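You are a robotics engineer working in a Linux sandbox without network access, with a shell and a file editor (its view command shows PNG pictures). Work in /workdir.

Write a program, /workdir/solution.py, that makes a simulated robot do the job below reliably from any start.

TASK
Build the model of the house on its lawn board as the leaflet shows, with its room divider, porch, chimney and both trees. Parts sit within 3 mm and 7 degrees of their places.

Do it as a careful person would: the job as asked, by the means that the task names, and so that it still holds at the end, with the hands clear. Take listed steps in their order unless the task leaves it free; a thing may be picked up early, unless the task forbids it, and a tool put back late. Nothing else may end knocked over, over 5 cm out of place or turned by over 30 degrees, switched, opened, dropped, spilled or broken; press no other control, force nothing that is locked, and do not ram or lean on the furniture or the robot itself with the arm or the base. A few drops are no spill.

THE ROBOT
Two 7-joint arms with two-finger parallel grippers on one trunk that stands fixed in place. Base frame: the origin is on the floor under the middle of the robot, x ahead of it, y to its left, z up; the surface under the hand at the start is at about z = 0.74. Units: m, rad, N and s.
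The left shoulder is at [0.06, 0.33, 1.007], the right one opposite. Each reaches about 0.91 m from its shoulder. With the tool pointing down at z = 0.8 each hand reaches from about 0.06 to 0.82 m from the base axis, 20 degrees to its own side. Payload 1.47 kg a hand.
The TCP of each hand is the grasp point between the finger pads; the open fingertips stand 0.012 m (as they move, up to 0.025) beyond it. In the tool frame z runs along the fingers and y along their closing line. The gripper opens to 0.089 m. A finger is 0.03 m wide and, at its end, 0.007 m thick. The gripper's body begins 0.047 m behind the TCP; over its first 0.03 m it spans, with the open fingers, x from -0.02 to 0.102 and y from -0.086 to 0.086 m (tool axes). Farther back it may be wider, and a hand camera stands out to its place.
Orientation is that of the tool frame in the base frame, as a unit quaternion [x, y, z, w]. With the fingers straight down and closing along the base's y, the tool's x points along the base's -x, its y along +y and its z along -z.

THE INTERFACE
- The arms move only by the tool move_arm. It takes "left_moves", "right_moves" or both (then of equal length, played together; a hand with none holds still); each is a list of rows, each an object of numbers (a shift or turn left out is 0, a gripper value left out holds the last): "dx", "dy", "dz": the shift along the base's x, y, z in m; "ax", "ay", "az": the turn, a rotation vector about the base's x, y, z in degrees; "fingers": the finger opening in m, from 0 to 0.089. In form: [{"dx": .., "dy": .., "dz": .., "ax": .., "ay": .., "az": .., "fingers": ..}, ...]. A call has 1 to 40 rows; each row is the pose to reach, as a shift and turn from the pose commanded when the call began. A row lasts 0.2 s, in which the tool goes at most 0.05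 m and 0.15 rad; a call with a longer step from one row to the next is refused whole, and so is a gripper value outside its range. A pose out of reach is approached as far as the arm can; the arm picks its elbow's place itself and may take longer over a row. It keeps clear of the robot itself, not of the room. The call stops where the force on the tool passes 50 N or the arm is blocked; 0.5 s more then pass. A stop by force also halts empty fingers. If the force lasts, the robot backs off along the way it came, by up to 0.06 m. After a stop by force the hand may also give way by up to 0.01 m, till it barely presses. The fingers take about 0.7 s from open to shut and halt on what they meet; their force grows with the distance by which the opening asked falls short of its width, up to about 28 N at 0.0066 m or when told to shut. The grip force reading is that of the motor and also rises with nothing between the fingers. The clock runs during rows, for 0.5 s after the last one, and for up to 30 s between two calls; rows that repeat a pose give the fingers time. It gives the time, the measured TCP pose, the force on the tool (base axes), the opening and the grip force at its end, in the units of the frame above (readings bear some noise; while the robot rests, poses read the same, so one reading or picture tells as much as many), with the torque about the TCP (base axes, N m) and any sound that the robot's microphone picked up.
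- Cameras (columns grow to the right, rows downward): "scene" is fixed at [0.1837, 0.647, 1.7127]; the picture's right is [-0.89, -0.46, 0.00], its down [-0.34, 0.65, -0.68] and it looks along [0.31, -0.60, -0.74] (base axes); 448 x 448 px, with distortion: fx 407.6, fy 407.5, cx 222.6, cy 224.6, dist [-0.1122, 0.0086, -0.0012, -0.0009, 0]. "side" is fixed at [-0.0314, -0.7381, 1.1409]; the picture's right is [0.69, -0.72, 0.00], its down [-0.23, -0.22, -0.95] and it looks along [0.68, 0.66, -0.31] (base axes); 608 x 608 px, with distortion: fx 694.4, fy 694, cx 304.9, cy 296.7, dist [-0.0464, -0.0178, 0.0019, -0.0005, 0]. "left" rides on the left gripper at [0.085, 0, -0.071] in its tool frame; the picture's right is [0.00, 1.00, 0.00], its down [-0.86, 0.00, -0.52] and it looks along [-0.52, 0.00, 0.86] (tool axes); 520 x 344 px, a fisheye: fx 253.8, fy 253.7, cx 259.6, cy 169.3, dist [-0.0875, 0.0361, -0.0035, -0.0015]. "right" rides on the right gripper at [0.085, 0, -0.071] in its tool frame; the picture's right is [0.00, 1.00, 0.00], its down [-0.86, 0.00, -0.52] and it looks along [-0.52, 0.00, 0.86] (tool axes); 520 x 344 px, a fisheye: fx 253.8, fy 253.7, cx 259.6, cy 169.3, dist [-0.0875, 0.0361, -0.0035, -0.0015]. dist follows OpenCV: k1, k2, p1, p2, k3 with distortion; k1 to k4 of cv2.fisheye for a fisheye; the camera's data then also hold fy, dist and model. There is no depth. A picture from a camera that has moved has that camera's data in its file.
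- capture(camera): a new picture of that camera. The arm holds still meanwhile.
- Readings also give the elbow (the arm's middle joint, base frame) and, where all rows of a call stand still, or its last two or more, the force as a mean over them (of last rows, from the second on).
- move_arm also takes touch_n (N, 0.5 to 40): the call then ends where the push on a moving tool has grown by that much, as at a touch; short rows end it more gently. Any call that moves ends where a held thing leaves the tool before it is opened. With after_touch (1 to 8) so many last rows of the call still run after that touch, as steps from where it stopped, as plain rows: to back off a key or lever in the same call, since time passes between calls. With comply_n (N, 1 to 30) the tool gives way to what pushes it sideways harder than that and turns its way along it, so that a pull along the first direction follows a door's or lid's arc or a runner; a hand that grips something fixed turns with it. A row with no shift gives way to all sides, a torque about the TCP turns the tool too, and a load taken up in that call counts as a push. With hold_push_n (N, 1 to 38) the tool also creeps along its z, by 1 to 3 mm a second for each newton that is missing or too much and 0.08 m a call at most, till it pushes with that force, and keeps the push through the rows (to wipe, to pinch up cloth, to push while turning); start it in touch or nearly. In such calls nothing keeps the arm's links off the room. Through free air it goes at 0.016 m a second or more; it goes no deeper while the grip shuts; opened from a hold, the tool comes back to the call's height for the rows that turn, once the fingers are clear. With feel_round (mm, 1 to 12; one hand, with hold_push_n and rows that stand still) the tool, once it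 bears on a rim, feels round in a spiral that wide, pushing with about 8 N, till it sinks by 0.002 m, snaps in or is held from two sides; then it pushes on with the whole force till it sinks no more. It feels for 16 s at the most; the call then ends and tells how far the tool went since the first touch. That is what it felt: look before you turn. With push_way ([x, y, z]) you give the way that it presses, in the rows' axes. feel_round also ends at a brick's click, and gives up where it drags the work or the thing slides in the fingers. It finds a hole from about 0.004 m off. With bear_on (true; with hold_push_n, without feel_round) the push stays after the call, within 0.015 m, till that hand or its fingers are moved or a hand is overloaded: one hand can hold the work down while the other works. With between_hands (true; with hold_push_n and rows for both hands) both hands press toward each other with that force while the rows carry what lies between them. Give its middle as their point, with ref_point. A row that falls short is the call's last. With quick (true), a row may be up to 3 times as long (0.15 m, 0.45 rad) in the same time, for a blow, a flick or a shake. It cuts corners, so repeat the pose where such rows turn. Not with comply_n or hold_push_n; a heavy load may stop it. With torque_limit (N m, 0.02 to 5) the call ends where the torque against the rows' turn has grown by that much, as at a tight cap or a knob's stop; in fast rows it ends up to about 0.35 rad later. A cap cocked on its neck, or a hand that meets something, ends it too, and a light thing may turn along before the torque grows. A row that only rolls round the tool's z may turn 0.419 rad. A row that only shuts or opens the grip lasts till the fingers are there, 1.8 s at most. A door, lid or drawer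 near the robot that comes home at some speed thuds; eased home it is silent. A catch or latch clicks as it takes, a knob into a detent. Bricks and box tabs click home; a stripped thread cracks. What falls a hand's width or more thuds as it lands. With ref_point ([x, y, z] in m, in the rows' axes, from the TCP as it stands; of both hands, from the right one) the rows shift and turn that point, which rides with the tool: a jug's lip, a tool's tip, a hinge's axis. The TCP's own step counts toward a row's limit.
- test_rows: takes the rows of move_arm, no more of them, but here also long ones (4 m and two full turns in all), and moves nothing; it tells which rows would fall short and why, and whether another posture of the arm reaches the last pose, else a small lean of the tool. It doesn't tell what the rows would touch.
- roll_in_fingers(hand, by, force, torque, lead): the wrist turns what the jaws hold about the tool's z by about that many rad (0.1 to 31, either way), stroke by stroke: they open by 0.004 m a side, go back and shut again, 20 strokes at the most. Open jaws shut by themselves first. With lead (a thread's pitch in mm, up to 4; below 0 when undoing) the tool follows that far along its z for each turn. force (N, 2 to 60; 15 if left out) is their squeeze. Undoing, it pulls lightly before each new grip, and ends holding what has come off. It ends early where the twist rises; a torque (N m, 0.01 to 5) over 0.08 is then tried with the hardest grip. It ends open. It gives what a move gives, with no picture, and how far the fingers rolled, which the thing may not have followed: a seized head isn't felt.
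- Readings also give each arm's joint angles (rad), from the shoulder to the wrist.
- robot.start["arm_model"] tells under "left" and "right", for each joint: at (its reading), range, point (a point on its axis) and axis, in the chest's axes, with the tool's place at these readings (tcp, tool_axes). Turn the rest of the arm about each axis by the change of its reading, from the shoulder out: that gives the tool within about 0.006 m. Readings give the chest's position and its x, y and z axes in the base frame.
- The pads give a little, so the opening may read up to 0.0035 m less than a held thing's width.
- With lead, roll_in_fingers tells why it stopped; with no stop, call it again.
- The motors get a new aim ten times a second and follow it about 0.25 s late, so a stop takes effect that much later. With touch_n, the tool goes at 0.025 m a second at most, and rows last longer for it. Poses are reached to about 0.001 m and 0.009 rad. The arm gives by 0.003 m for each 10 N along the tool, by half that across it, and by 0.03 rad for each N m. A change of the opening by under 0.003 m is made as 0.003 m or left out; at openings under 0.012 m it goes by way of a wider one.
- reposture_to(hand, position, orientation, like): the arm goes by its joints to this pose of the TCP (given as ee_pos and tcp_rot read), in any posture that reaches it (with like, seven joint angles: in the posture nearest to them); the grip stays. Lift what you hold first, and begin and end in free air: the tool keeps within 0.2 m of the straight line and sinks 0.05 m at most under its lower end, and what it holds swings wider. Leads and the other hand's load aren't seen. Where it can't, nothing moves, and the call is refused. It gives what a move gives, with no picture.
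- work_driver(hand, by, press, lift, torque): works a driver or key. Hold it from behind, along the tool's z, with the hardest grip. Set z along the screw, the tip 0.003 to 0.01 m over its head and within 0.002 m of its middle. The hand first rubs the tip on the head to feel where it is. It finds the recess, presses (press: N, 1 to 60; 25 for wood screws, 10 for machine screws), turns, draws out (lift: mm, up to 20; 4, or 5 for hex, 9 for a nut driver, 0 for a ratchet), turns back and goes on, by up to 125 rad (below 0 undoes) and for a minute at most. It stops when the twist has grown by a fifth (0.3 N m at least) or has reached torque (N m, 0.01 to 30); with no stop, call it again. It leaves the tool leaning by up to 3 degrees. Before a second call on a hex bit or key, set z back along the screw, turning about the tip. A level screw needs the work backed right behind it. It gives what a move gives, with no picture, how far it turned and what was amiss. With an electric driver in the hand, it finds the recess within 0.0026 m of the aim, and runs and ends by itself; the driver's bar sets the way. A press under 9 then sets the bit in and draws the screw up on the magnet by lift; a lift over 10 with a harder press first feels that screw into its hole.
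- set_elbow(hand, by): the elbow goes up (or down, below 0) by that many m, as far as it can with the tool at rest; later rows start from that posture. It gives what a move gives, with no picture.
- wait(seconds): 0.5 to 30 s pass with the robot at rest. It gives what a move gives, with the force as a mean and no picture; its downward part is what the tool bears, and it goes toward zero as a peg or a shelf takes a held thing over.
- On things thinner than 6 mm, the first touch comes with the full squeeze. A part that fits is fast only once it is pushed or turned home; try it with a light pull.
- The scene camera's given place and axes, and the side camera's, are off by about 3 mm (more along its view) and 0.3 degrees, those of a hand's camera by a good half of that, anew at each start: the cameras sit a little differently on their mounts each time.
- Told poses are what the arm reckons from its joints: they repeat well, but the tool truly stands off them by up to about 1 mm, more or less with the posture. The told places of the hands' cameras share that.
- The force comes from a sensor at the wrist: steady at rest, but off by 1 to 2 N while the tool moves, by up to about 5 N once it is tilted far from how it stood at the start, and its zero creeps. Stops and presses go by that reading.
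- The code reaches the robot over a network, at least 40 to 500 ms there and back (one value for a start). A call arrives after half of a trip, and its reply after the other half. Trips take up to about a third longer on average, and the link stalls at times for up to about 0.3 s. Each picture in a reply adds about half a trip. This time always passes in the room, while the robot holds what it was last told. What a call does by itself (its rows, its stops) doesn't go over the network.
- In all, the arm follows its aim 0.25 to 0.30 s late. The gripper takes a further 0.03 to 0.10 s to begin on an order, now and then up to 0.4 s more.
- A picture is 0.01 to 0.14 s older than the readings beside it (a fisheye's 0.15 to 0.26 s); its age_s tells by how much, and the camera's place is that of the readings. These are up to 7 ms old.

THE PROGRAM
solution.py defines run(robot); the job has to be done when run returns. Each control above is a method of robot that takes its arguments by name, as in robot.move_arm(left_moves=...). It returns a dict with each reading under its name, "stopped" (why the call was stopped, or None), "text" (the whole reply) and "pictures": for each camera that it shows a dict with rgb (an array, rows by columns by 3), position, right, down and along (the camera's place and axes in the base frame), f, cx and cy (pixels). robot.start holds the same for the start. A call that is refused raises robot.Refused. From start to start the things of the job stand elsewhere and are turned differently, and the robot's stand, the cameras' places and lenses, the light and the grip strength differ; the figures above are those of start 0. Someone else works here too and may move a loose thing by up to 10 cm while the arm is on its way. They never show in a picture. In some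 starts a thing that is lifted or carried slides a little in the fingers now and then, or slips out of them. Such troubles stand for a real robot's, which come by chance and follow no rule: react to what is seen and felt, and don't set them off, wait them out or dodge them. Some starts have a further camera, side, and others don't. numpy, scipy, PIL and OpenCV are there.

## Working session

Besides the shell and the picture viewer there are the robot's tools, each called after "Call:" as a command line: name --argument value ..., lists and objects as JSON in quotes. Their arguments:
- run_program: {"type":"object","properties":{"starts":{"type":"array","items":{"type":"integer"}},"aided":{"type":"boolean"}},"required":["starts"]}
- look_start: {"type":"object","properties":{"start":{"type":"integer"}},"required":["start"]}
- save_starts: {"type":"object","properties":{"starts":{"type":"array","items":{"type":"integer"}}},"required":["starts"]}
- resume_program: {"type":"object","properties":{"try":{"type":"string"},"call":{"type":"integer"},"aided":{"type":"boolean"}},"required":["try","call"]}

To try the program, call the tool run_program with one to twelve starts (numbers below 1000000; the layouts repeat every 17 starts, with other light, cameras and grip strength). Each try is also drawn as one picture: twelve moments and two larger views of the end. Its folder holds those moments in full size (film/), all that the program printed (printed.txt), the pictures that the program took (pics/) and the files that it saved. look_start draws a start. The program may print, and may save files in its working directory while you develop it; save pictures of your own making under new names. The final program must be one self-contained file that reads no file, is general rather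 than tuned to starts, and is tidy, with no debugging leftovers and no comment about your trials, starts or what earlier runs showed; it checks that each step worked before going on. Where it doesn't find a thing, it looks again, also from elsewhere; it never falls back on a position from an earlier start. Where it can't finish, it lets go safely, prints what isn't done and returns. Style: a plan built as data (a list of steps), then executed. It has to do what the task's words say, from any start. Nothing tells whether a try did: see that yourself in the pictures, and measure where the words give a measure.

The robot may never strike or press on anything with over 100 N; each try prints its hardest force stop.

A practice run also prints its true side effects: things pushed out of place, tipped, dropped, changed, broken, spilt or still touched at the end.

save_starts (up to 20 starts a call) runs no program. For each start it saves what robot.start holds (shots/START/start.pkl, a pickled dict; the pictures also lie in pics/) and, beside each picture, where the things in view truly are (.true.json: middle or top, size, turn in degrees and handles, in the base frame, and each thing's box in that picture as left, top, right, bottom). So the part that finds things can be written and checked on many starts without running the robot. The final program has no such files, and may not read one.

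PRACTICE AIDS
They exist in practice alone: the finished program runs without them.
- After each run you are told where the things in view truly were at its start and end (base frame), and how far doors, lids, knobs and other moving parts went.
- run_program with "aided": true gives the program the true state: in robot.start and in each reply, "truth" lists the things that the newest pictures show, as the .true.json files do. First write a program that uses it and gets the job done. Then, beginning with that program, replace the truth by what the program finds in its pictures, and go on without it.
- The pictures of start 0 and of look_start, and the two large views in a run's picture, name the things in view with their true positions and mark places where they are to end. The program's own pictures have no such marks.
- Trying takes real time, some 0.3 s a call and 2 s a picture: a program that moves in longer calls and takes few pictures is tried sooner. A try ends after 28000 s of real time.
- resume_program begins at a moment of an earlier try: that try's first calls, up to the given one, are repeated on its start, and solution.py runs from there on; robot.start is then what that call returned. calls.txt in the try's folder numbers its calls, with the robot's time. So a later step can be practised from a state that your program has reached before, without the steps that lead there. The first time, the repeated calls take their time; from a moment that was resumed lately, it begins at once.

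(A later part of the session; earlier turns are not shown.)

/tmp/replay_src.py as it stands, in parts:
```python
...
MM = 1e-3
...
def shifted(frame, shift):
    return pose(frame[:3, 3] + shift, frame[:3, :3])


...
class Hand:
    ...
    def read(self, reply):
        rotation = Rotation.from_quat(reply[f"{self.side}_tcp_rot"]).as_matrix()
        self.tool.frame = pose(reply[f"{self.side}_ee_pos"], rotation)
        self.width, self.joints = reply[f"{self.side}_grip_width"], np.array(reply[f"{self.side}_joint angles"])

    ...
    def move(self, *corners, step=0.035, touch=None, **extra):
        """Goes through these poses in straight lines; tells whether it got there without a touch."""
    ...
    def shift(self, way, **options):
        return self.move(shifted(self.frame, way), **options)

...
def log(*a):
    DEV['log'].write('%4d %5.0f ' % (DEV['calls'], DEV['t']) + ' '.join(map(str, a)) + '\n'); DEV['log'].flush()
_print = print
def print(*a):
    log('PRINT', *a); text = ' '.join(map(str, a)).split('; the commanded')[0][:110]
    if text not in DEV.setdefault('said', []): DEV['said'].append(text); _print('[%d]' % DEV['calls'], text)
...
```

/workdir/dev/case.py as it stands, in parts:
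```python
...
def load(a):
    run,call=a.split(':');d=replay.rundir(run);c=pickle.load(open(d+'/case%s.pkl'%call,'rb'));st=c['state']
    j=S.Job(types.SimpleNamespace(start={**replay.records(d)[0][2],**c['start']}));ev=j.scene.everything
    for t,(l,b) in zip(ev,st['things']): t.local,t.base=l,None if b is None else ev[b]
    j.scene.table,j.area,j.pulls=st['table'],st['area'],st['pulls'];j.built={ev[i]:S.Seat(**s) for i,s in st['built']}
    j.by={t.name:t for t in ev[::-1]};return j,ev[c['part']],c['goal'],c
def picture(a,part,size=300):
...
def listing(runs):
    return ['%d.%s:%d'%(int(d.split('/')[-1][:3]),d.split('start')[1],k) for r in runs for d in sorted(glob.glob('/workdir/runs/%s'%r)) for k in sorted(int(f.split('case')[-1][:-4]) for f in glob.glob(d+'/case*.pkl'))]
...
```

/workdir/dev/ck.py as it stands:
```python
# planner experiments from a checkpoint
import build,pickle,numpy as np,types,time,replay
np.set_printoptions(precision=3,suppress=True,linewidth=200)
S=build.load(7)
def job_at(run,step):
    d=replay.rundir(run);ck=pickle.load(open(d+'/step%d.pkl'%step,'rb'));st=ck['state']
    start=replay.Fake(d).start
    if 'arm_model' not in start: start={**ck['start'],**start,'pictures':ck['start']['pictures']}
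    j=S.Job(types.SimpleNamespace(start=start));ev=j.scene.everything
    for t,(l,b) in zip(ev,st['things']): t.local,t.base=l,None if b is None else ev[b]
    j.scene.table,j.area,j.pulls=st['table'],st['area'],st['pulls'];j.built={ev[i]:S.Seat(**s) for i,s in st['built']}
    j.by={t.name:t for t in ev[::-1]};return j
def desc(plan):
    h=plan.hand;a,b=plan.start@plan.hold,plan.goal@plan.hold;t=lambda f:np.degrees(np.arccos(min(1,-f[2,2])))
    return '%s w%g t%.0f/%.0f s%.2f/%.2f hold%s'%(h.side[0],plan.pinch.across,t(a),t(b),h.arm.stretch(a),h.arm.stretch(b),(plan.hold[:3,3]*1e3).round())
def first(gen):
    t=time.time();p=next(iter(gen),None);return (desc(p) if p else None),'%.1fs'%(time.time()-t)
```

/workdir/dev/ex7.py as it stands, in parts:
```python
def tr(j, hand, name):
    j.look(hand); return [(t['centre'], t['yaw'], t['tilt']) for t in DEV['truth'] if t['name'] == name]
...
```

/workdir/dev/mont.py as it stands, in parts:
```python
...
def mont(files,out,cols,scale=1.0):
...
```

```bash
cd /workdir/dev; ls; cat patch.py mk.py build.py ex7.py case.py; cat ../runs/016_start0/log.txt | tail -30
```

```text
b1.py
b2.py
b3.py
bench.py
build.py
cal.pkl
cal_board.pkl
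case.py
ck.py
ed.py
ex1.py
ex2.py
ex3.py
ex4.py
ex5.py
ex6.py
ex7.py
exlib.py
firs.pkl
g1.py
g2.py
g3.py
g4.py
g5.py
geo.py
kin.py
lay.py
mk.py
mont.py
patch.py
poses.pkl
post.py
replay.py
rot.py
s1.py
sights.py
sim.py
simall.sh
slides.py
summ.py
t1.py
t10.py
t11.py
t12.py
t13.py
t2.py
t3.py
t4.py
t5.py
t6.py
t7.py
t8.py
t9.py
vis.py
x.py
# ---- development aids: log, record, checkpoints
import pickle, time, os, base64, traceback
np.set_printoptions(precision=1, suppress=True, linewidth=250)
DEV = dict(calls=0, t=0.0, truth=[], log=None, job=None, hook=None)
TRUE = {'board': 'lawn board', 'divider': 'room divider', 'gable': 'gable wall', 'door': 'model door', 'column': 'porch column', 'fir': 'model fir', 'maple': 'model maple', 'chimney': 'model chimney', 'canopy': 'porch canopy', 'roof': 'model roof', 'holder': 'small parts holder', 'rack': 'wall holder'}
def log(*a):
    DEV['log'].write('%4d %5.0f ' % (DEV['calls'], DEV['t']) + ' '.join(map(str, a)) + '\n'); DEV['log'].flush()
_print = print
def print(*a):
    log('PRINT', *a); text = ' '.join(map(str, a)).split('; the commanded')[0][:110]
    if text not in DEV.setdefault('said', []): DEV['said'].append(text); _print('[%d]' % DEV['calls'], text)
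def vec(a, b):
    return np.r_[(b[:3, 3] - a[:3, 3]) / MM, np.degrees(turn_vector(b[:3, :3] @ a[:3, :3].T))]
def truth(thing):
    c = [t for t in DEV['truth'] if t['name'] == TRUE.get(thing.name, thing.name)]
    if not c or (thing.base or thing).local is None: return ''
    t = min(c, key=lambda t: np.linalg.norm(t['centre'] - thing.middle))
    return 'true%s t%s' % ((thing.middle - t['centre']) / MM, t['tilt'])
class Recorder:
    def __init__(s, robot):
        s.r, s.start, s.Refused = robot, robot.start, robot.Refused
        s.f = None if vars(robot).get('fake') else open('rec.pkl', 'wb')
        s.save('start', {}, robot.start)
    def save(s, name, k, rep):
        if s.f:
            rep = dict(rep); rep['pictures'] = {c: {a: b for a, b in p.items() if a != 'rgb'} for c, p in (rep.get('pictures') or {}).items()}
            pickle.dump((name, k, rep), s.f); s.f.flush()
    def __getattr__(s, name):
        def call(**k):
            DEV['calls'] += 1
            if DEV['t'] - DEV.setdefault('t1', DEV['t']) > globals().get('CAP', 1500): raise SystemExit('dev time cap')
            try: rep = getattr(s.r, name)(**k)
            except s.Refused as e:
                s.save(name, k, {'refused': str(e)}); log('REFUSED', name, e); raise
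            s.save(name, k, rep); DEV['t'] = rep.get('time_s', DEV['t']); DEV['last'] = rep
            if name == 'capture': DEV['truth'] = rep.get('truth', [])
            extra = [l for l in rep['text'].split('\n') if l and not l.startswith(('time_s', 'left_', 'right_', 'chest', 'truth')) and 'joints allow' not in l]
            if name != 'capture' and extra and extra != ['every row is in reach']: log('   text', name, ' / '.join(extra)[:260])
            return rep
        return call
def wrap(cls, name):
    def deco(f):
        old = getattr(cls, name); setattr(cls, name, lambda *a, **k: f(old, *a, **k))
    return deco
@wrap(Hand, 'move')
def _(old, h, *c, **k):
    a = h.frame
    try: return old(h, *c, **k)
    finally:
        r = DEV['last']
        log('  move', h.side[0], 'by', vec(a, c[-1])[:3], 'err', vec(c[-1], h.frame), 'F', r.get(h.side + '_wrist_force'), 'w%.1f' % (h.width / MM), k.get('touch', ''))
@wrap(Hand, 'grip')
def _(old, h, o):
    old(h, o); log('  grip', h.side[0], o, 'w%.1f' % (h.width / MM), 'F', DEV['last'][h.side + '_wrist_force'])
@wrap(Hand, 'reposture')
def _(old, h, g, q):
    old(h, g, q); log('  repo', h.side[0], g[:3, 3] / MM, 'err', vec(g, h.frame), 'like', q, 'got', np.array(DEV['last'][h.side + '_joint angles']))
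@wrap(Hand, 'calibrate')
def _(old, h, v):
    old(h, v); log('calib', h.side, vec(np.eye(4), h.correction), h.grey)
@wrap(Job, 'look')
def _(old, j, h, *a, **k):
    v = old(j, h, *a, **k); v.call, v.side, v.hands = DEV['calls'], h.side, [(e.frame, e.width) for e in j.hands]; return v
_fit = fit
def fit(freedoms, views, things, **k):
    before = [f.members[0].frame for f in freedoms]
    counts = _fit(freedoms, views, things, **k)
    out = []
    for f, b in zip(freedoms, before):
        m = f.members[0]
        if isinstance(m, Thing):
            out.append('%s %s %s c%.2f %s' % (m.name, vec(b, m.frame), sum(counts[t] for t in f.members), colour_match(f.members, views, things)[0], truth(m)))
        else: out.append('cam %s' % vec(b, m.frame))
    if things and not (len(freedoms) == 1 and freedoms[0].members[0].base): log('  fit', [v.call for v in views], ' | '.join(out))
    if DEV['hook']: DEV['hook'](freedoms, views, things, counts)
    return counts
@wrap(Scene, 'search')
def _(old, s, root, views):
    t = time.time(); r = old(s, root, views); log(' search', root.name, r, root.middle / MM if r else '', 'tilt %.0f' % slant(root.frame[:3, 2], Z) if r else '', '%.1fs' % (time.time() - t)); return r
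@wrap(Job, 'take')
def _(old, j, part, plan):
    h = plan.hand; a, b = plan.start @ plan.hold, plan.goal @ plan.hold
    log('TAKE', part.name, h.side, 'tilt %.0f/%.0f stretch %.2f/%.2f' % (slant(a[:3, 2], -Z), slant(b[:3, 2], -Z), h.arm.stretch(a), h.arm.stretch(b)), 'hold', plan.hold[:3, 3] / MM, 'to', plan.goal[:3, 3] / MM)
    DEV['grasp'] = (None,)
    return old(j, part, plan)
@wrap(Job, 'sight')
def _(old, j, hands, part, base, *a, **k):
    r = old(j, hands, part, base, *a, **k)
    if base: rel = inverse(base.frame) @ part.frame; log(' sight', '%.2f' % r, part.name, 'on', base.name, rel[:3, 3] / MM, 'lean', np.degrees(rel[:2, 2]), 'yaw %.1f' % np.degrees(np.arctan2(rel[1, 0], rel[0, 0])), truth(part))
    return r
@wrap(Scene, 'track')
def _(old, s, part, base, views, *a, **k):
    ev = s.everything; held = part.base.name == 'tool'
    if held and DEV.get('grasp', (None,))[0] is not part: DEV['grasp'] = (part, part.local)
    if not held: DEV['grasp'] = (None,)
    rec = dict(part=ev.index(part), base=ev.index(base) if base else None, table=s.table, tool=part.base.frame if held else None, grasp=DEV['grasp'][-1], truth=DEV['truth'],
               things=[(t.local, ev.index(t.base) if t.base in ev else None) for t in ev],
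               views=[dict(call=v.call, side=v.side, frame=v.frame, grey=v.grey, focal=v.focal, centre=v.centre, distortion=v.distortion, hands=v.hands) for v in views])
    with open(DEV.get('sightfile', 'sights.pkl'), 'ab') as f: pickle.dump(rec, f)
    r = old(s, part, base, views, *a, **k)
    c = [t for t in DEV['truth'] if t['name'] == TRUE.get(part.name, part.name)]
    if held and c:
        t = min(c, key=lambda t: np.linalg.norm(t['centre'] - part.middle)); g = DEV['grasp'][1]
        log('  inhand', part.name, 'true', (apply(inverse(part.base.frame), np.array(t['centre'])) - apply(g, part.shape.middle)) / MM,
            'est', (apply(part.local, part.shape.middle) - apply(g, part.shape.middle)) / MM, vec(g, part.local)[3:], 'tilt', t['tilt'], '%.0f' % slant((part.base.frame @ g)[:3, 2], Z))
    return r
def state(j):
    ev = j.scene.everything
    return dict(things=[(t.local, ev.index(t.base) if t.base in ev else None) for t in ev], table=j.scene.table, area=j.area, pulls=j.pulls,
                built=[(ev.index(p), s.__dict__) for p, s in j.built.items()], hands=[(h.mount, h.correction, h.grey) for h in j.hands])
def restore(j, st):
    ev = j.scene.everything
    for t, (l, b) in zip(ev, st['things']): t.local, t.base = l, None if b is None else ev[b]
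    j.scene.table, j.area, j.pulls = st['table'], st['area'], st['pulls']
    j.built = {ev[i]: Seat(**s) for i, s in st['built']}
    for h, v in zip(j.hands, st['hands']): h.mount, h.correction, h.grey = v
DEPTH = [0]
for _name in {step[0] for step in PLAN}:
    @wrap(Job, _name)
    def _(old, j, *a, _name=_name):
        if not DEPTH[0]:
            DEV['job'] = j; k = DEV['step'] = DEV.get('step', -1) + 1
            if DEV.get('resume'): restore(j, DEV.pop('resume'))
            log('STEP', k, _name, *a[:1], j.area.ravel() / MM if k == 1 else '', 'real %.0f cpu %.0f' % (time.time() - DEV['t0'], time.process_time()))
            if k and DEV.get('save'): pickle.dump(dict(state=state(j), step=k, call=DEV['calls'], start=DEV['start']), open('step%d.pkl' % k, 'wb'))
        DEPTH[0] += 1
        try: return old(j, *a)
        finally: DEPTH[0] -= 1
DROPPED = set()
@wrap(Job, 'carry')
def _(old, j, hand, part, goal, route=None):
    if 'DROP' in globals() and route and part not in DROPPED and (part.name.split()[0] in DROP[1] or DROP[1] == 'all'):
        DROPPED.add(part); rng = DEV.setdefault('rng', np.random.default_rng(int(abs(DEV['seed']) * 1e6)))
        if rng.random() < DROP[0]:
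            old(j, hand, part, goal, route[:max(1, int(len(route) * rng.uniform(0.15, 0.9)))])
            hand.read(hand.robot.move_arm(**hand.rows([shifted(hand.frame, k * 0.004 * unit(route[-1][:3, 3] - route[0][:3, 3])) for k in range(1, 7)], fingers=min(hand.pinch.width + 0.005, WIDE_OPEN))))
            hand.shift(0.03 * Z); hand.grip(0)
            raise Trouble('FORCED DROP')
    return old(j, hand, part, goal, route)
@wrap(Job, 'build')
def _(old, j, name, seat):
    try: old(j, name, seat)
    except Trouble as e:
        if 'DROP' not in globals(): raise
        print('SKIPPED', e); part = next(part for part in j.scene.parts if part.name == name and part not in j.built); j.built[part] = seat
_run = run
def run(robot):
    DEV['log'] = open(vars(robot).get('logfile', 'log.txt'), 'w'); DEV['t0'] = time.time(); DEV['save'] = not vars(robot).get('fake')
    r = Recorder(robot); DEV['seed'] = sum(r.start['left_ee_pos']) + np.mean(r.start['pictures']['left']['rgb'])
    if 'RESUME' in globals():
        ck = pickle.loads(base64.b64decode(RESUME)); DEV['resume'], DEV['step'], DEV['calls'] = ck['state'], ck['step'] - 1, ck['call']
        del PLAN[:ck['step']]
        now = r.wait(seconds=0.5); r.start = {**ck['start'], **{k: v for k, v in now.items() if k != 'pictures'}}
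    DEV['start'] = {'arm_model': r.start['arm_model'], 'pictures': {h: {**r.start['pictures'][h], 'rgb': np.zeros((2, 2, 3))} for h in HANDS}}
    if 'LAST' in globals(): del PLAN[LAST + 1 - (DEV.get('step', -1) + 1):]
    try: _run(r)
    except SystemExit as e: print(e)
    except Exception:
        log(traceback.format_exc()); print('CRASH', traceback.format_exc().strip().split('\n')[-1])
    log('END real %.0f cpu %.0f' % (time.time() - DEV['t0'], time.process_time()))
@wrap(Job, 'choose')
def _(old, j, part, goal):
    if part.base is None:
        c = [t for t in DEV['truth'] if t['name'] == TRUE.get(part.name, part.name)]
        pickle.dump(dict(state=state(j), part=j.scene.everything.index(part), goal=goal, start=DEV['start'], truth=c), open(DEV.get('casedir', '') + 'case%d.pkl' % DEV['calls'], 'wb'))
    return old(j, part, goal)
# mk.py [last=N] [resume=run/stepK.pkl] : solution.py with the development aids
import build,sys,base64,pickle
o=dict(a.split('=') for a in sys.argv[1:]);s=build.source(9,['/workdir/dev/patch.py']+([o['extra']] if 'extra' in o else []))
if 'last' in o: s+='\nLAST=%s\n'%o['last']
if 'drop' in o: s+='\nDROP=(%s,%r)\nCAP=3000\n'%tuple(o['drop'].split(':'))
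if 'resume' in o:
    b=open(o['resume'],'rb').read();s+='\nRESUME=%r\n'%base64.b64encode(b);print('call',pickle.loads(b)['call'])
open('/workdir/solution.py','w').write(s)
import glob,sys
def source(upto=9,extra=()):
    return ''.join(open(f).read() for f in sorted(glob.glob('/workdir/src/[0-9]_*.py')) if int(f.split('/')[-1][0])<=upto)+''.join('\n\n'+open(f).read() for f in extra)
def load(upto=9):
    import types
    m=types.ModuleType('sol');sys.modules['sol']=m
    open('/tmp/sol_%d.py'%upto,'w').write(source(upto))
    exec(compile(source(upto),'/tmp/sol_%d.py'%upto,'exec'),m.__dict__);return m
if __name__=='__main__':
    open('/workdir/solution.py','w').write(source(9,sys.argv[1:]))
def tr(j, hand, name):
    j.look(hand); return [(t['centre'], t['yaw'], t['tilt']) for t in DEV['truth'] if t['name'] == name]
def experiment(j):
    part = j.board; hand = j.hands[0]
    j.rest(j.hands[1])
    for u, lean, force, way, step in ((0, 0, 10, (0.04, 0), 0.004), (0, 0, 15, (-0.04, 0), 0.004), (0, 30, 15, (0.04, 0), 0.004), (0, 30, 15, (-0.04, 0), 0.004), (-0.06, 30, 15, (0.04, 0), 0.008), (0, 45, 15, (-0.04, 0), 0.004)):
        env = Envelope(WIDE_OPEN, 0, 0)
        tool = pose(apply(part.frame, np.array([u, -0.075, 0])), about(Y, -lean) @ DOWN)
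        tips = apply(tool, np.array([(x, 0, finger_reach(WIDE_OPEN)) for x in (-0.013, 0.013)])); low = tips[tips[:, 2].argmin()] if lean else tips.mean(0)
        tool = shifted(tool, tool[:3, 3] - low + 0.03 * Z)
        if hand.frame[2, 3] > 0.95: j.fly(hand, shifted(tool, 0.18 * Z))
        hand.move(tool, fingers=WIDE_OPEN)
        a = tr(j, hand, 'lawn board')
        hand.shift(-0.04 * Z, step=0.004, touch=3); z = hand.frame[:3, 3]
        path = trace([hand.frame, shifted(hand.frame, (*way, 0))], step)
        r = hand.robot.move_arm(**hand.rows([hand.frame] * 3 + path + path[-1:] * 2), hold_push_n=force, push_way=[0, 0, -1]); hand.read(r); F = r['left_wrist_force']; d = (hand.frame[:3, 3] - z) / MM
        hand.shift(0.04 * Z); v = j.look(hand); j.scene.locate(part, [v])
        _print(u, lean, force, way, F, d, a, tr(j, hand, 'lawn board'), r['stopped'])
Job.experiment = experiment
PLAN[1:] = [('experiment',)]
# cases of loose parts saved by choose()
import build,pickle,glob,sys,types,time,numpy as np,cv2,replay,os
from ck import S,desc,first
from mont import mont
def load(a):
    run,call=a.split(':');d=replay.rundir(run);c=pickle.load(open(d+'/case%s.pkl'%call,'rb'));st=c['state']
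    j=S.Job(types.SimpleNamespace(start={**replay.records(d)[0][2],**c['start']}));ev=j.scene.everything
    for t,(l,b) in zip(ev,st['things']): t.local,t.base=l,None if b is None else ev[b]
    j.scene.table,j.area,j.pulls=st['table'],st['area'],st['pulls'];j.built={ev[i]:S.Seat(**s) for i,s in st['built']}
    j.by={t.name:t for t in ev[::-1]};return j,ev[c['part']],c['goal'],c
def picture(a,part,size=300):
    run,call=a.split(':');d=replay.rundir(run);R=replay.records(d);caps=[k for k,r in enumerate(R) if r[0]=='capture']
    pics=sorted((p for p in glob.glob(d+'/pics/*.png') if not os.path.basename(p).startswith('000_')),key=lambda p:int(os.path.basename(p).split('_')[0]))[-len(caps):]
    best=None
    for k,p in [(k,p) for k,p in zip(caps,pics) if k<=int(call)][-4:]:
        pic=dict(R[k][2]['pictures'][R[k][1]['camera']]);pic['rgb']=cv2.imread(p)[...,::-1];v=S.View(pic,np.eye(4));px=v.project(part.middle)
        sc=np.linalg.norm(part.middle-v.origin)*(1+np.linalg.norm(px-v.centre)/150)
        if best is None or sc<best[0]: best=sc,v,px
    _,v,px=best;r=int(max(45,(part.shape.radius+.05)*254/np.linalg.norm(part.middle-v.origin)))
    im=cv2.getRectSubPix(np.clip(255*(v.image[...,::-1]/255)**.7,0,255).astype(np.uint8),(2*r,2*r),tuple(map(float,px)));s=size/(2*r);im=cv2.resize(im,(size,size),interpolation=cv2.INTER_CUBIC)
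    for q in v.project(S.apply(part.frame,part.shape.hull[::max(1,len(part.shape.hull)//16)])): cv2.circle(im,tuple(((q-px+r)*s).astype(int)),2,(0,255,255),-1)
    im=im[::-1,::-1].copy();cv2.putText(im,a+' '+part.name,(3,14),0,.5,(0,0,255),1);return im
def listing(runs):
    return ['%d.%s:%d'%(int(d.split('/')[-1][:3]),d.split('start')[1],k) for r in runs for d in sorted(glob.glob('/workdir/runs/%s'%r)) for k in sorted(int(f.split('case')[-1][:-4]) for f in glob.glob(d+'/case*.pkl'))]
if __name__=='__main__':
    ims=[]
    for a in sys.argv[1:]:
        j,part,goal,c=load(a);ims.append(picture(a,part));t=min(c['truth'],key=lambda t:np.linalg.norm(t['centre']-part.middle),default=None)
        print(a,part.name,(part.middle*1e3).round(),'tilt %.0f'%S.slant(part.frame[:3,2],S.Z),'true',t and ((part.middle-t['centre'])*1e3).round(),t and t['tilt'])
    mont(ims,'/workdir/view/a.png',5)
  20    39   fit [4, 6, 8, 10, 14, 16, 18, 20] holder [-1.6 -0.6 -1.4 -0.  -0.   1.2] [ 995 1060] c0.84 true[ 1.5 -0.9 -1.4] t0
  20    39  search holder True [ 511.5 -270.9  747.6] tilt 0 3.5s
  20    39   fit [4, 6, 8, 10, 14, 16, 18, 20] roof [-1.3  0.1 -0.9  0.3 -0.4 -0.3] [649 670] c0.97 true[ 1.3 -0.5 -0.5] t0
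  20    39  search roof True [ 683.3 -340.5  770.5] tilt 0 1.8s
  20    39   fit [4, 6, 8, 10, 14, 16, 18, 20] canopy [ 1.7  0.6 -3.5 -0.4  1.8  0.9] [225 245] c0.95 true[ 2.5  0.8 -3.4] t0
  20    39  search canopy True [478.5  26.8 741.6] tilt 2 1.8s
  20    39   fit [4, 6, 8, 10, 14, 16, 18, 20] maple [ 1.4 -0.6 -1.  -0.8 -0.7 -0. ] [178 179] c0.75 true[ 1.9 -1.2 -1.1] t0
  20    39  search maple True [ 465.9 -422.2  770.9] tilt 1 1.7s
  20    39   fit [4, 6, 8, 10, 14, 16, 18, 20] fir [ 0.1  0.8 -2.8 -0.2 -0.2  1.2] [236 252] c0.78 true[ 1.3 -0.1 -2.7] t101
  20    39  search fir True [ 442.3 -135.1  752.3] tilt 101 1.7s
  20    39   fit [4, 6, 8, 10, 14, 16, 18, 20] board [ 0.   0.  -0.  -0.1 -0.2 -0. ] [3632 3681] c0.86 true[ 1.9  0.4 -1.6] t0
  20    39   fit [4, 6, 8, 10, 14, 16, 18, 20] rack [ 0.   0.  -0.   0.1 -0.  -0. ] [2747 2926] c0.84 
  20    39   fit [4, 6, 8, 10, 14, 16, 18, 20] holder [ 0.  -0.  -0.1 -0.   0.  -0. ] [ 997 1061] c0.84 true[ 1.5 -0.9 -1.5] t0
  20    39   fit [4, 6, 8, 10, 14, 16, 18, 20] roof [ 0. -0. -0.  0. -0.  0.] [649 670] c0.97 true[ 1.3 -0.5 -0.5] t0
  20    39   fit [4, 6, 8, 10, 14, 16, 18, 20] canopy [-0.8 -0.2 -0.9  1.5 -8.2  1.1] [258 308] c0.96 true[ 1.   0.4 -4.4] t0
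  20    39   fit [4, 6, 8, 10, 14, 16, 18, 20] maple [ 0.2 -0.3 -0.1 -0.3 -0.2  0.1] [176 177] c0.75 true[ 2.  -1.3 -1.2] t0
  20    39   fit [4, 6, 8, 10, 14, 16, 18, 20] fir [ 0.  -0.  -0.2  0.  -0.1  0. ] [236 253] c0.78 true[ 1.4 -0.1 -2.9] t101
  21    63   repo r [ 300.  -500.  1018.4] err [-0.1  0.1 -0.2  0.1 -0.  -0. ] like [-0.9 -0.5  0.   2.4  0.4  1.5  0.9] got [-0.9 -0.5 -0.   2.4  0.4  1.5  0.9]
  22    68   repo l [556.8   0.4 980.9] err [-0.4 -0.4  0.4  0.3 -0.1  0.2] like [ 0.6  0.4  0.   1.4  0.   1.3 -2.6] got [ 0.5  0.4  0.1  1.4 -0.   1.3 -2.5]
  23    70   move l by [   0.4    0.4 -180.4] err [-0.1  0.3 -1.  -0.5  0.2 -0.3] F [0.0, 0.0, 0.2] w88.7 
  25    73    text move_arm stopped in row 10 (left hand): the force on the tool changed by as much as was asked; the commanded pose now lies on the row's line, as far along as the tool got
  25    73   move l by [  0.   0. -40.] err [-0.  -0.3 12.9  0.1  0.   0. ] F [-0.3, -0.2, 1.1] w88.7 3
  27    78    text move_arm stopped in row 3 (left hand): the held thing left the tool; the commanded pose is now the measured one
  27    78   move l by [ 0.  0. 40.] err [ 0.6  2.1 -5.3  0.1  0.2 -0. ] F [0.4, 0.3, -0.5] w88.7 
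  27    78 PRINT Stopped, because the left hand was stopped: stopped in row 3 (left hand): the held thing left the tool; the commanded pose is now the measured one.
  27    78 PRINT Not done: experiment
  27    78 STEP 1 withdraw [ 418.  -453.9  805.6  380.7] real 61 cpu 21
  28    80   move l by [  0.    0.  194.2] err [-0.2  0.2  0.8 -0.  -0.1  0. ] F [0.3, -0.2, 0.3] w88.7 
  29    85   repo l [ 300.   500.  1018.4] err [-0.2  0.3  0.1  0.   0.   0. ] like [-0.9 -0.5  0.   2.4  0.4  1.5  0.9] got [-0.9 -0.5 -0.   2.4  0.4  1.5  0.9]
  29    85 END real 64 cpu 21
```

```bash
cd /workdir/runs; for f in 0{05,06,07,08,09,10,11,12,13,14,15}_start*/log.txt; do grep -B3 -A1 "text move_arm.*held thing left" $f | grep -v "fit\|inhand" | cut -c1-150 | sed "s|^|${f%%/*} |" | head -12 | grep -A1 "held thing left" | grep -v "^--" | sed 's/the commanded.*//; s/err.*F/F/' ; done | head -80; grep -h "TAKE" 013_start0/log.txt | cut -c1-150
```

```text
011_start0  537   805    text move_arm stopped in row 9 (right hand): the held thing left the tool; 
011_start0  537   805   move r by [126.2 265.8  84. ] F [-0.3, -0.5, 0.3] w0.0 
012_start3  394   536    text move_arm stopped in row 5 (right hand): the held thing left the tool; 
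012_start3  394   536   move r by [ 0.  0. 15.] F [-0.4, -0.3, -0.4] w69.2 
012_start4  101   176    text move_arm stopped in row 5 (right hand): the held thing left the tool; 
012_start4  101   176   move r by [120.5 212.1  16. ] F [0.2, 0.5, 0.0] w0.0 
012_start7   66   115    text move_arm stopped in row 11 (right hand): the held thing left the tool; 
012_start7   66   115   move r by [121.9 225.3  17.4] F [0.5, 0.4, 0.0] w0.0 
013_start13  300   482    text move_arm stopped in row 9 (right hand): the held thing left the tool; 
013_start13  300   482   move r by [ 82.6 304.3  38.4] F [-0.1, 0.7, -0.6] w0.0 
013_start2  424   669    text move_arm stopped in row 8 (right hand): the held thing left the tool; 
013_start2  424   669   move r by [ 36.7 275.4  76.7] F [0.3, -1.1, -0.3] w0.0 
013_start26  115   183    text move_arm stopped in row 4 (left hand): the held thing left the tool; 
013_start26  115   183   move l by [  33.8 -265.2   75.4] F [0.3, 0.0, -0.2] w0.0 
013_start4  561   870    text move_arm stopped in row 1 (left hand): the held thing left the tool; 
013_start4  561   870   move r by [237.  698.7 -44.7] F [-0.9, -0.6, 0.1] w88.7 
013_start7  421   567    text move_arm heard: thud / stopped in row 10 (right hand): the held thing left the tool; 
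013_start7  421   567   move r by [150.9 284.9 137.4] F [-0.6, 0.4, 0.0] w0.0 
014_start0  190   325    text move_arm stopped in row 6 (left hand): the held thing left the tool; 
014_start0  190   325   move l by [ -30.1 -142.4   73.5] F [0.7, -0.5, -0.9] w0.0 
014_start5  197   329    text move_arm stopped in row 5 (left hand): the held thing left the tool; 
014_start5  197   329   move l by [ 0.  0. 15.] F [0.2, -0.6, 0.1] w57.7 grep: 005_start*/log.txt: No such file or directory
grep: 006_start*/log.txt: No such file or directory
grep: 007_start*/log.txt: No such file or directory
grep: 008_start*/log.txt: No such file or directory
grep: 013_start0/log.txt: No such file or directory
```

```bash
cd /workdir/dev; cat sim.py simall.sh; cat ck.py | head -40; cat replay.py
```

```text
# planner-only dry run on the true layouts
import build,pickle,numpy as np,time,sys,types
from lay import truths
np.set_printoptions(precision=3,suppress=True,linewidth=200)
S=build.load(7)
NAMES={'lawn board':'board','room divider':'divider','model fir':'fir','model maple':'maple','porch canopy':'canopy','model roof':'roof','small parts holder':'holder'}
BOARD={1:(0.68,0.05),9:(0.68,-0.05)}
def setup(s):
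    job=S.Job(types.SimpleNamespace(start=pickle.load(open(f'../shots/{s}/start.pkl','rb'))));sc=job.scene
    by={t.name:t for t in sc.loose}
    if s in BOARD: by['board'].frame=S.pose((*BOARD[s],.76),S.about(S.Z,-90))
    for t in truths(s):
        k=NAMES.get(t['name'])
        if not k: continue
        sh=S.SHAPES[k];R=S.about(S.Z,t['yaw']+(90 if k=='canopy' else -90 if k=='fir' else 0))
        if t['tilt']>45: R=R@S.about(S.Y,101)
        f=S.pose(np.array(t['centre'])-R@sh.middle,R)
        if k=='divider': by['rack'].frame=f@S.pose((0,.088,.008))
        elif k=='fir':
            z=by[k].resting(R,.74+(.01 if t['centre'][2]>.762 else 0))[2,3];f[2,3]=z;by[k].frame=f
        else: by[k].frame=f
    fp=sc.cloud()[:,:2];job.area=np.array([fp.min(0),fp.max(0)])+[[0,-.14],[0,.14]]
    return job
def desc(plan):
    h=plan.hand;a,b=plan.start@plan.hold,plan.goal@plan.hold
    t=lambda f:np.degrees(np.arccos(min(1,-f[2,2])))
    return '%s%s t%.0f/%.0f s%.2f/%.2f z%.2f n%d'%(h.side[0],'' if any(plan.pinch is p[0] for p in S.PINCHES.values()) else '/w%g'%plan.pinch.across,t(a),t(b),h.arm.stretch(a),max(h.arm.stretch(b),h.arm.stretch(plan.route[-1])),plan.route[0][2,3],len(plan.route))
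if __name__=='__main__':
  for s in map(int,sys.argv[1:]):
    job=setup(s);out=[]
    def bring(part,plan,base,seat): out.append(part.name+' '+desc(plan));part.base=base;part.frame=plan.goal
    def take(part,plan): job.plan=plan
    def lay(hand,part,goal): out.append('PARK '+part.name+' '+desc(job.plan)+str(goal[:2,3]));part.frame=goal
    job.bring,job.take,job.carry,job.lay_down,job.recover=bring,take,lambda *p:None,lay,lambda:None
    job.release=lambda *a:None;job.sight=lambda *a:None;job.rest=job.fly=lambda *a:None
    S.ATTEMPTS=1
    for h in job.hands:
        def shift(way,h=h,**k):
            out.append('PULL %.2f %s'%(np.linalg.norm(way),desc(job.plan)));st=job.cur;st.frame=S.shifted(st.frame,way-.005*S.unit(way));raise StopIteration
        def move(*a,**k): out.append('HANDOVER')
        h.shift,h.move=shift,move
    for a,*args in S.PLAN[1:-1]:
        t0=time.time()
        try:
            if a=='draw_near':
                job.cur=job.scene.stands[args[0]]
            if a=='push_back':
                st=job.scene.stands[args[0]];_,p=job.pulls.pop(args[0],(0,np.zeros(3)))
                if np.linalg.norm(p)>.03: st.frame=S.shifted(st.frame,-p)
            elif a!='inspect': getattr(job,a)(*args)
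        except StopIteration: pass
        except S.Trouble as e: out.append('FAIL %s %s'%(args[0],e))
        if time.time()-t0>5: out[-1]+=' (%.0fs)'%(time.time()-t0)
    out=[o for o in out if 'PARK' in o or 'PULL' in o or 'FAIL' in o or 'HAND' in o or o.startswith(('fir','window')) or o.endswith('s)') or '/0.98' in o or '/0.99' in o]
    print(s,' | '.join(out),flush=True)
cd /workdir/dev; (timeout 570 python3 sim.py 0 1 2 3 4 5 6 7 8 > /tmp/a.txt 2>&1 &  timeout 570 python3 sim.py 9 10 11 12 13 14 15 16 > /tmp/b.txt 2>&1; wait); cat /tmp/a.txt /tmp/b.txt | sed 's/ z[0-9.]* n[0-9]*//g; s/doorway wall/dw/; s/window wall/ww/; s/column/col/g; s/s0\./s./g; s/\/0\./\/./g'
# planner experiments from a checkpoint
import build,pickle,numpy as np,types,time,replay
np.set_printoptions(precision=3,suppress=True,linewidth=200)
S=build.load(7)
def job_at(run,step):
    d=replay.rundir(run);ck=pickle.load(open(d+'/step%d.pkl'%step,'rb'));st=ck['state']
    start=replay.Fake(d).start
    if 'arm_model' not in start: start={**ck['start'],**start,'pictures':ck['start']['pictures']}
    j=S.Job(types.SimpleNamespace(start=start));ev=j.scene.everything
    for t,(l,b) in zip(ev,st['things']): t.local,t.base=l,None if b is None else ev[b]
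    j.scene.table,j.area,j.pulls=st['table'],st['area'],st['pulls'];j.built={ev[i]:S.Seat(**s) for i,s in st['built']}
    j.by={t.name:t for t in ev[::-1]};return j
def desc(plan):
    h=plan.hand;a,b=plan.start@plan.hold,plan.goal@plan.hold;t=lambda f:np.degrees(np.arccos(min(1,-f[2,2])))
    return '%s w%g t%.0f/%.0f s%.2f/%.2f hold%s'%(h.side[0],plan.pinch.across,t(a),t(b),h.arm.stretch(a),h.arm.stretch(b),(plan.hold[:3,3]*1e3).round())
def first(gen):
    t=time.time();p=next(iter(gen),None);return (desc(p) if p else None),'%.1fs'%(time.time()-t)
# replay.py RUN [show=call,call] [own=1] [upto=call]: replays a try offline; overlays of the fits at those calls go to view/a.png
import build,sys,pickle,glob,cv2,numpy as np,types,os,re
from mont import mont
class Refused(Exception): pass
class End(BaseException): pass
def records(run):
    f=open(run+'/rec.pkl','rb');out=[]
    while True:
        try: out.append(pickle.load(f))
        except Exception: return out
def rundir(a): return sorted(glob.glob('/workdir/runs/%03d_start%s'%(int(a.split('.')[0]),a.split('.')[1] if '.' in a else '*')))[0]
class Fake:
    def __init__(s,run,upto=10**9):
        s.fake=1;s.logfile='/tmp/replay.txt';s.Refused=Refused;s.run=run;s.rec=records(run);s.k=0;s.upto=upto
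        s.pics=sorted(p for p in glob.glob(run+'/pics/*.png') if not os.path.basename(p).startswith('000_'));s.pics.sort(key=lambda p:int(os.path.basename(p).split('_')[0]))
        n=sum(r[0]=='capture' for r in s.rec);s.pics=s.pics[len(s.pics)-n:];s.start=s.rec[0][2]
        for c,p in s.start['pictures'].items():
            im=cv2.imread(f'{run}/pics/000_{c}.png');p['rgb']=np.zeros((2,2,3)) if im is None else im[...,::-1]
    def __getattr__(s,name):
        def call(**k):
            while True:
                s.k+=1
                if s.k>=len(s.rec) or s.S.DEV['calls']>s.upto: raise End()
                n,_,rep=s.rec[s.k]
                if n==name: break
                if n=='capture' and name=='move_arm':
                    s.k-=1;s.S.DEV['calls']-=1;return s.last
                if n=='capture': print('diverged at',s.S.DEV['calls'],name,n);raise End()
                s.S.DEV['calls']+=1
            if 'refused' in rep: raise Refused(rep['refused'])
            if name=='capture': rep['pictures'][k['camera']]['rgb']=cv2.imread(s.pics.pop(0))[...,::-1]
            elif name!='test_rows': s.last=rep
            return rep
        return call
def draw(S,v,group,things,focus,size=520,reach=3,pad=25):
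    im=np.clip(255*(v.image[...,::-1]/255)**.7,0,255).astype(np.uint8);pts=[]
    for t in group:
        P,W,o,w,d=S.find_edges(v,t,[*group,*things],reach)
        if len(P): pts.append((v.project(P),w))
    a=v.project(S.apply(focus.frame,focus.shape.hull));lo=np.clip(a.min(0)-pad,0,[480,300]).astype(int);hi=np.maximum(np.minimum(a.max(0)+pad,[520,344]).astype(int),lo+40)
    im=im[lo[1]:hi[1],lo[0]:hi[0]];sc=size/max(im.shape[:2]);im=cv2.resize(im,None,fx=sc,fy=sc,interpolation=cv2.INTER_CUBIC)
    for a,w in pts:
        for p,k in zip(a,w): cv2.circle(im,tuple(np.round(((p-lo+.5)*sc-.5)*16).astype(int)),14,(0,255,255) if k>.15 else (255,0,255),-1,cv2.LINE_AA,4)
    im=im[::-1,::-1].copy();cv2.putText(im,'%d %s'%(v.call,focus.name),(3,14),0,.5,(0,0,255),1);return im
def load(run,own=False):
    old=open(run+'/solution.py').read()
    src=old if own else build.source(9,['/workdir/dev/patch.py'])+'\n'+'\n'.join(re.findall(r'^(?:LAST|RESUME|DROP|CAP)=.*$',old,re.M))
    open('/tmp/replay_src.py','w').write(src);S=types.ModuleType('sol');sys.modules['sol']=S;exec(compile(src,'/tmp/replay_src.py','exec'),S.__dict__);return S
def play(run,own=False,upto=10**9,hook=None):
    S=load(run,own);r=Fake(run,upto);r.S=S;S.DEV['sightfile']=os.environ.get('SIGHTS','/tmp/sights.pkl')
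    if hook: S.DEV['hook']=lambda *a:hook(S,*a)
    try: S.run(r)
    except End: pass
    return S
if __name__=='__main__':
    o=dict(a.split('=') for a in sys.argv[2:]);show=[int(x) for x in o.get('show','').split(',') if x];ims={}
    def hook(S,fr,views,things,counts):
        for v in views:
            if v.call in show and things and (fr[0].members[0].name==o.get('name',fr[0].members[0].name)): ims[v.call]=draw(S,v,list(counts),things,fr[0].members[0],int(o.get('size',400)),pad=int(o.get('pad',25)))
    play(rundir(sys.argv[1]),'own' in o,int(o.get('upto',max(show)+1 if show else 10**9)),hook)
    if ims: mont([ims[k] for k in sorted(ims)],'/workdir/view/a.png',min(len(ims),int(o.get('cols',4))))
```

```bash
cd /workdir/dev; python3 - <<'E'
s=open('ex7.py').read()
s=s.replace("hand.shift(0.04 * Z); v","up = shifted(hand.frame, 0.04 * Z)\n        with suppress(Trouble): hand.move(up)\n        hand.move(up); v")
s=s.replace("((0, 0, 10, (0.04, 0), 0.004), (0, 0, 15, (-0.04, 0), 0.004), (0, 30, 15, (0.04, 0), 0.004), (0, 30, 15, (-0.04, 0), 0.004), (-0.06, 30, 15, (0.04, 0), 0.008), (0, 45, 15, (-0.04, 0), 0.004))","((0, 0, 10, (0.04, 0), 0.004), (0, 0, 15, (-0.04, 0), 0.004), (0, 0, 22, (0.04, 0), 0.004), (0, 30, 15, (-0.04, 0), 0.004), (0, 30, 22, (0.04, 0), 0.004), (0, 30, 22, (-0.04, 0), 0.008), (-0.06, 30, 22, (0.04, 0), 0.008), (0, 45, 22, (-0.04, 0), 0.004))")
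s=s.replace("_print(u, lean, force, way, F, d, a, tr(j, hand, 'lawn board'), r['stopped'])","b = tr(j, hand, 'lawn board'); _print(u, lean, force, way, F, d, (np.array(b[0][0]) - a[0][0]) / MM, b[0][1] - a[0][1], r['stopped'])")
open('ex7.py','w').write(s)
E
python3 mk.py extra=ex7.py
```

```text
(no output)
```

Call:
run_program --starts '[0]' --aided true

```text
start 0: the program ran to its end; ended at 164 s after 91 calls; force stops 0; side effects: none; picture: runs/017_start0/film.png
truly, at the start (base frame, m): room divider middle [0.603, 0.296, 0.784], turned -92.0 degrees; doorway wall middle [0.647, 0.295, 0.788], turned -92.0 degrees; window wall middle [0.691, 0.293, 0.788], turned -92.0 degrees; gable wall middle [0.735, 0.291, 0.806], turned -92.0 degrees; gable wall middle [0.779, 0.289, 0.806], turned -92.0 degrees; model door middle [0.482, -0.214, 0.777], turned -90.0 degrees; porch column middle [0.482, -0.27, 0.782], turned -90.0 degrees; porch column middle [0.482, -0.326, 0.782], turned -90.0 degrees; model fir middle [0.441, -0.135, 0.755], turned -34.0 degrees; model maple middle [0.464, -0.421, 0.772], turned 47.0 degrees; model chimney middle [0.538, -0.326, 0.818], turned -90.0 degrees; porch canopy middle [0.476, 0.026, 0.745], turned -96.0 degrees; model roof middle [0.682, -0.34, 0.771], turned 111.0 degrees; small parts holder middle [0.51, -0.27, 0.749], turned -90.0 degrees; lawn board middle [0.63, 0.0, 0.75], turned -90.0 degrees
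truly, at the end (base frame, m): room divider middle [0.603, 0.296, 0.784], turned -92.0 degrees; doorway wall middle [0.647, 0.295, 0.788], turned -92.0 degrees; window wall middle [0.691, 0.293, 0.788], turned -92.0 degrees; gable wall middle [0.735, 0.291, 0.806], turned -92.0 degrees; gable wall middle [0.779, 0.289, 0.806], turned -92.0 degrees; model door middle [0.482, -0.214, 0.777], turned -90.0 degrees; porch column middle [0.482, -0.27, 0.782], turned -90.0 degrees; porch column middle [0.482, -0.326, 0.782], turned -90.0 degrees; model fir middle [0.441, -0.135, 0.755], turned -34.0 degrees; model maple middle [0.464, -0.421, 0.772], turned 47.0 degrees; model chimney middle [0.538, -0.326, 0.818], turned -90.0 degrees; porch canopy middle [0.476, 0.026, 0.745], turned -96.0 degrees; model roof middle [0.682, -0.34, 0.771], turned 111.0 degrees; lawn board middle [0.639, -0.003, 0.75], turned -93.0 degrees; small parts holder middle [0.51, -0.27, 0.749], turned -90.0 degrees; wall holder middle [0.691, 0.293, 0.749], turned -92.0 degrees
0 0 10 (0.04, 0) [-4.5, -0.2, 9.1] [39.4 -0.8 -4. ] [0. 0. 0.] 0.0 None
0 0 15 (-0.04, 0) [8.1, 2.0, 14.4] [-30.5   0.2  -3.8] [0. 0. 0.] 0.0 None
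0 0 22 (0.04, 0) [-9.0, 1.7, 20.0] [39.8 -4.3 -8.5] [0. 0. 0.] 0.0 None
0 30 15 (-0.04, 0) [-1.9, 2.0, 13.0] [-38.8  -2.   -8.8] [0. 0. 0.] 0.0 None
0 30 22 (0.04, 0) [-11.6, 0.1, 21.5] [35.5 -9.4 -7.4] [ 9. -3.  0.] -3.0 None
0 30 22 (-0.04, 0) [-1.4, 0.9, 16.6] [-37.7  -4.3 -11.3] [0. 0. 0.] 0.0 None
-0.06 30 22 (0.04, 0) [-6.7, 3.2, 20.4] [40.2 -3.5 -7. ] [0. 0. 0.] 0.0 None
0 45 22 (-0.04, 0) [-1.0, -0.1, 5.0] [-39.9  -3.5 -15.7] [0. 0. 0.] 0.0 None
[91] The house is built.
```

```bash
cd /workdir/dev; export OMP_NUM_THREADS=1 OPENBLAS_NUM_THREADS=1; python3 - <<'E'
import cv2,numpy as np
a=cv2.imread('../start0/pics/000_scene.png');b=cv2.imread('../start0/pics/000_side.png')
a=cv2.resize(a,(608,608));cv2.imwrite('../view/b.png',np.hstack([a,b]))
E
cat > x.py <<'E'
from case import *
print(' '.join(listing(['014*'])))
E
python3 x.py; cat mont.py; cat ed.py
```

```text
14.0:200 14.0:352 14.0:363 14.0:391 14.0:468 14.0:503 14.0:532 14.10:47 14.10:108 14.10:338 14.10:422 14.10:530 14.10:639 14.10:666 14.10:692 14.10:695 14.10:743 14.10:769 14.10:811 14.10:843 14.10:871 14.10:923 14.10:925 14.10:938 14.10:969 14.12:94 14.12:123 14.12:133 14.12:136 14.12:413 14.12:453 14.12:514 14.12:517 14.12:521 14.12:561 14.12:598 14.13:178 14.13:180 14.13:183 14.13:185 14.13:213 14.13:298 14.14:61 14.14:86 14.16:83 14.16:138 14.16:207 14.16:272 14.2:92 14.2:129 14.2:132 14.2:144 14.3:98 14.5:59 14.5:70 14.5:81 14.5:92 14.5:103 14.7:46 14.7:89 14.7:96 14.7:107 14.7:110 14.7:245 14.7:303 14.7:366 14.8:47 14.8:106 14.8:212 14.8:235 14.9:62 14.9:83 14.9:90 14.9:112 14.9:119 14.9:191 14.9:369 14.9:470
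import cv2,numpy as np,sys
def mont(files,out,cols,scale=1.0):
    ims=[cv2.imread(f) if isinstance(f,str) else f for f in files]
    ims=[cv2.resize(i,None,fx=scale,fy=scale,interpolation=cv2.INTER_CUBIC if scale>1 else cv2.INTER_AREA) for i in ims if i is not None]
    h=max(i.shape[0] for i in ims);w=max(i.shape[1] for i in ims)
    rows=(len(ims)+cols-1)//cols
    M=np.zeros((rows*h,cols*w,3),np.uint8)
    for k,i in enumerate(ims):
        M[k//cols*h:k//cols*h+i.shape[0],k%cols*w:k%cols*w+i.shape[1]]=i
    cv2.imwrite(out,M)
if __name__=='__main__':
    mont(sys.argv[4:],sys.argv[1],int(sys.argv[2]),float(sys.argv[3]))
def sub(f,a,b,n=1):
    f='/workdir/'+f;s=open(f).read(); assert s.count(a)>=1,(f,a); open(f,'w').write(s.replace(a,b,n))
def between(f,a,b,new):
    f='/workdir/'+f;s=open(f).read(); i=s.index(a); j=s.index(b,i) if b else len(s); open(f,'w').write(s[:i]+new+s[j:])
G,M,V,A,S,P,J=['src/%s.py'%n for n in ('1_geometry','2_models','3_vision','4_arms','5_scene','6_planner','7_job')]
```

View /workdir/view/b.png

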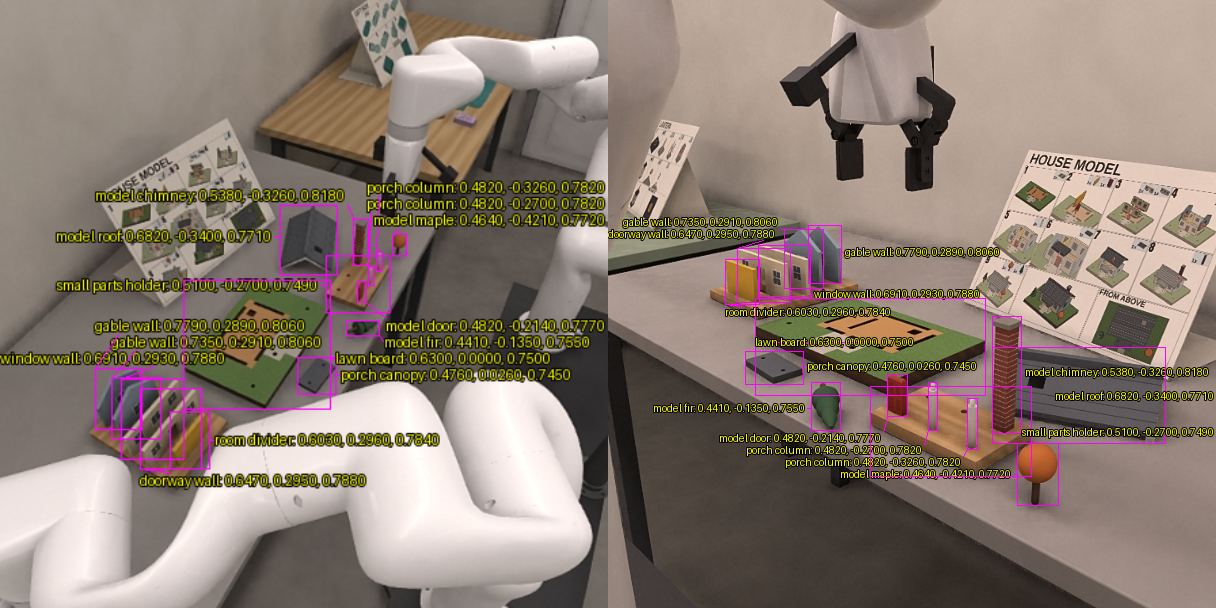

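```bash
cd /workdir/dev; export OMP_NUM_THREADS=1 OPENBLAS_NUM_THREADS=1; cat > x.py <<'E'
from case import *
import re
out=[];ims=[]
for d in sorted(glob.glob('/workdir/runs/014_*')):
    L=open(d+'/log.txt').read().split('\n');s=d.split('start')[1]
    cases=[int(a.split(':')[1]) for a in listing([d.split('/')[-1]])]
    for l in L:
        if 'PRINT' in l and ('FORCED' in l or 'held thing' in l):
            k=int(l.split()[0]);name=l.split('PRINT ')[1].split(':')[0]
            nxt=[c for c in cases if k<c<k+45]
            if not nxt: out.append('14.%s:%d %s NOCASE'%(s,k,name));continue
            a='14.%s:%d'%(s,nxt[0]);j,part,goal,c=load(a)
            if part.local is None: continue
            ims.append(picture(a,part,200));out.append(a+' '+part.name[:4])
print(' | '.join(out));mont(ims,'/workdir/view/a.png',7)
E
python3 x.py
```

```text
14.0:200 gabl | 14.0:352 colu | 14.0:391 roof | 14.0:532 fir | 14.10:47 divi | 14.10:108 door | 14.10:338 door | 14.10:422 wind | 14.10:530 gabl | 14.10:639 cano | 14.10:666 cano | 14.10:769 roof | 14.10:871 fir | 14.12:94 door | 14.12:514 chim | 14.13:178 wind | 14.13:213 gabl | 14.13:298 gabl | 14.14:61 divi | 14.14:86 door | 14.16:83 door | 14.16:138 door | 14.16:207 wind | 14.16:272 gabl | 14.2:92 door | 14.2:129 door | 14.3:98 door | 14.3:232 gable NOCASE | 14.5:59 divi | 14.5:197 pull on the board NOCASE | 14.5:328 window wall NOCASE | 14.7:46 divi | 14.7:245 wind | 14.7:303 gabl | 14.7:366 gabl | 14.8:47 divi | 14.8:106 door | 14.8:212 gabl | 14.8:235 gabl | 14.9:62 divi | 14.9:191 door | 14.9:312 pull on the board NOCASE | 14.9:369 wind | 14.9:369 wind | 14.9:470 gabl
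```

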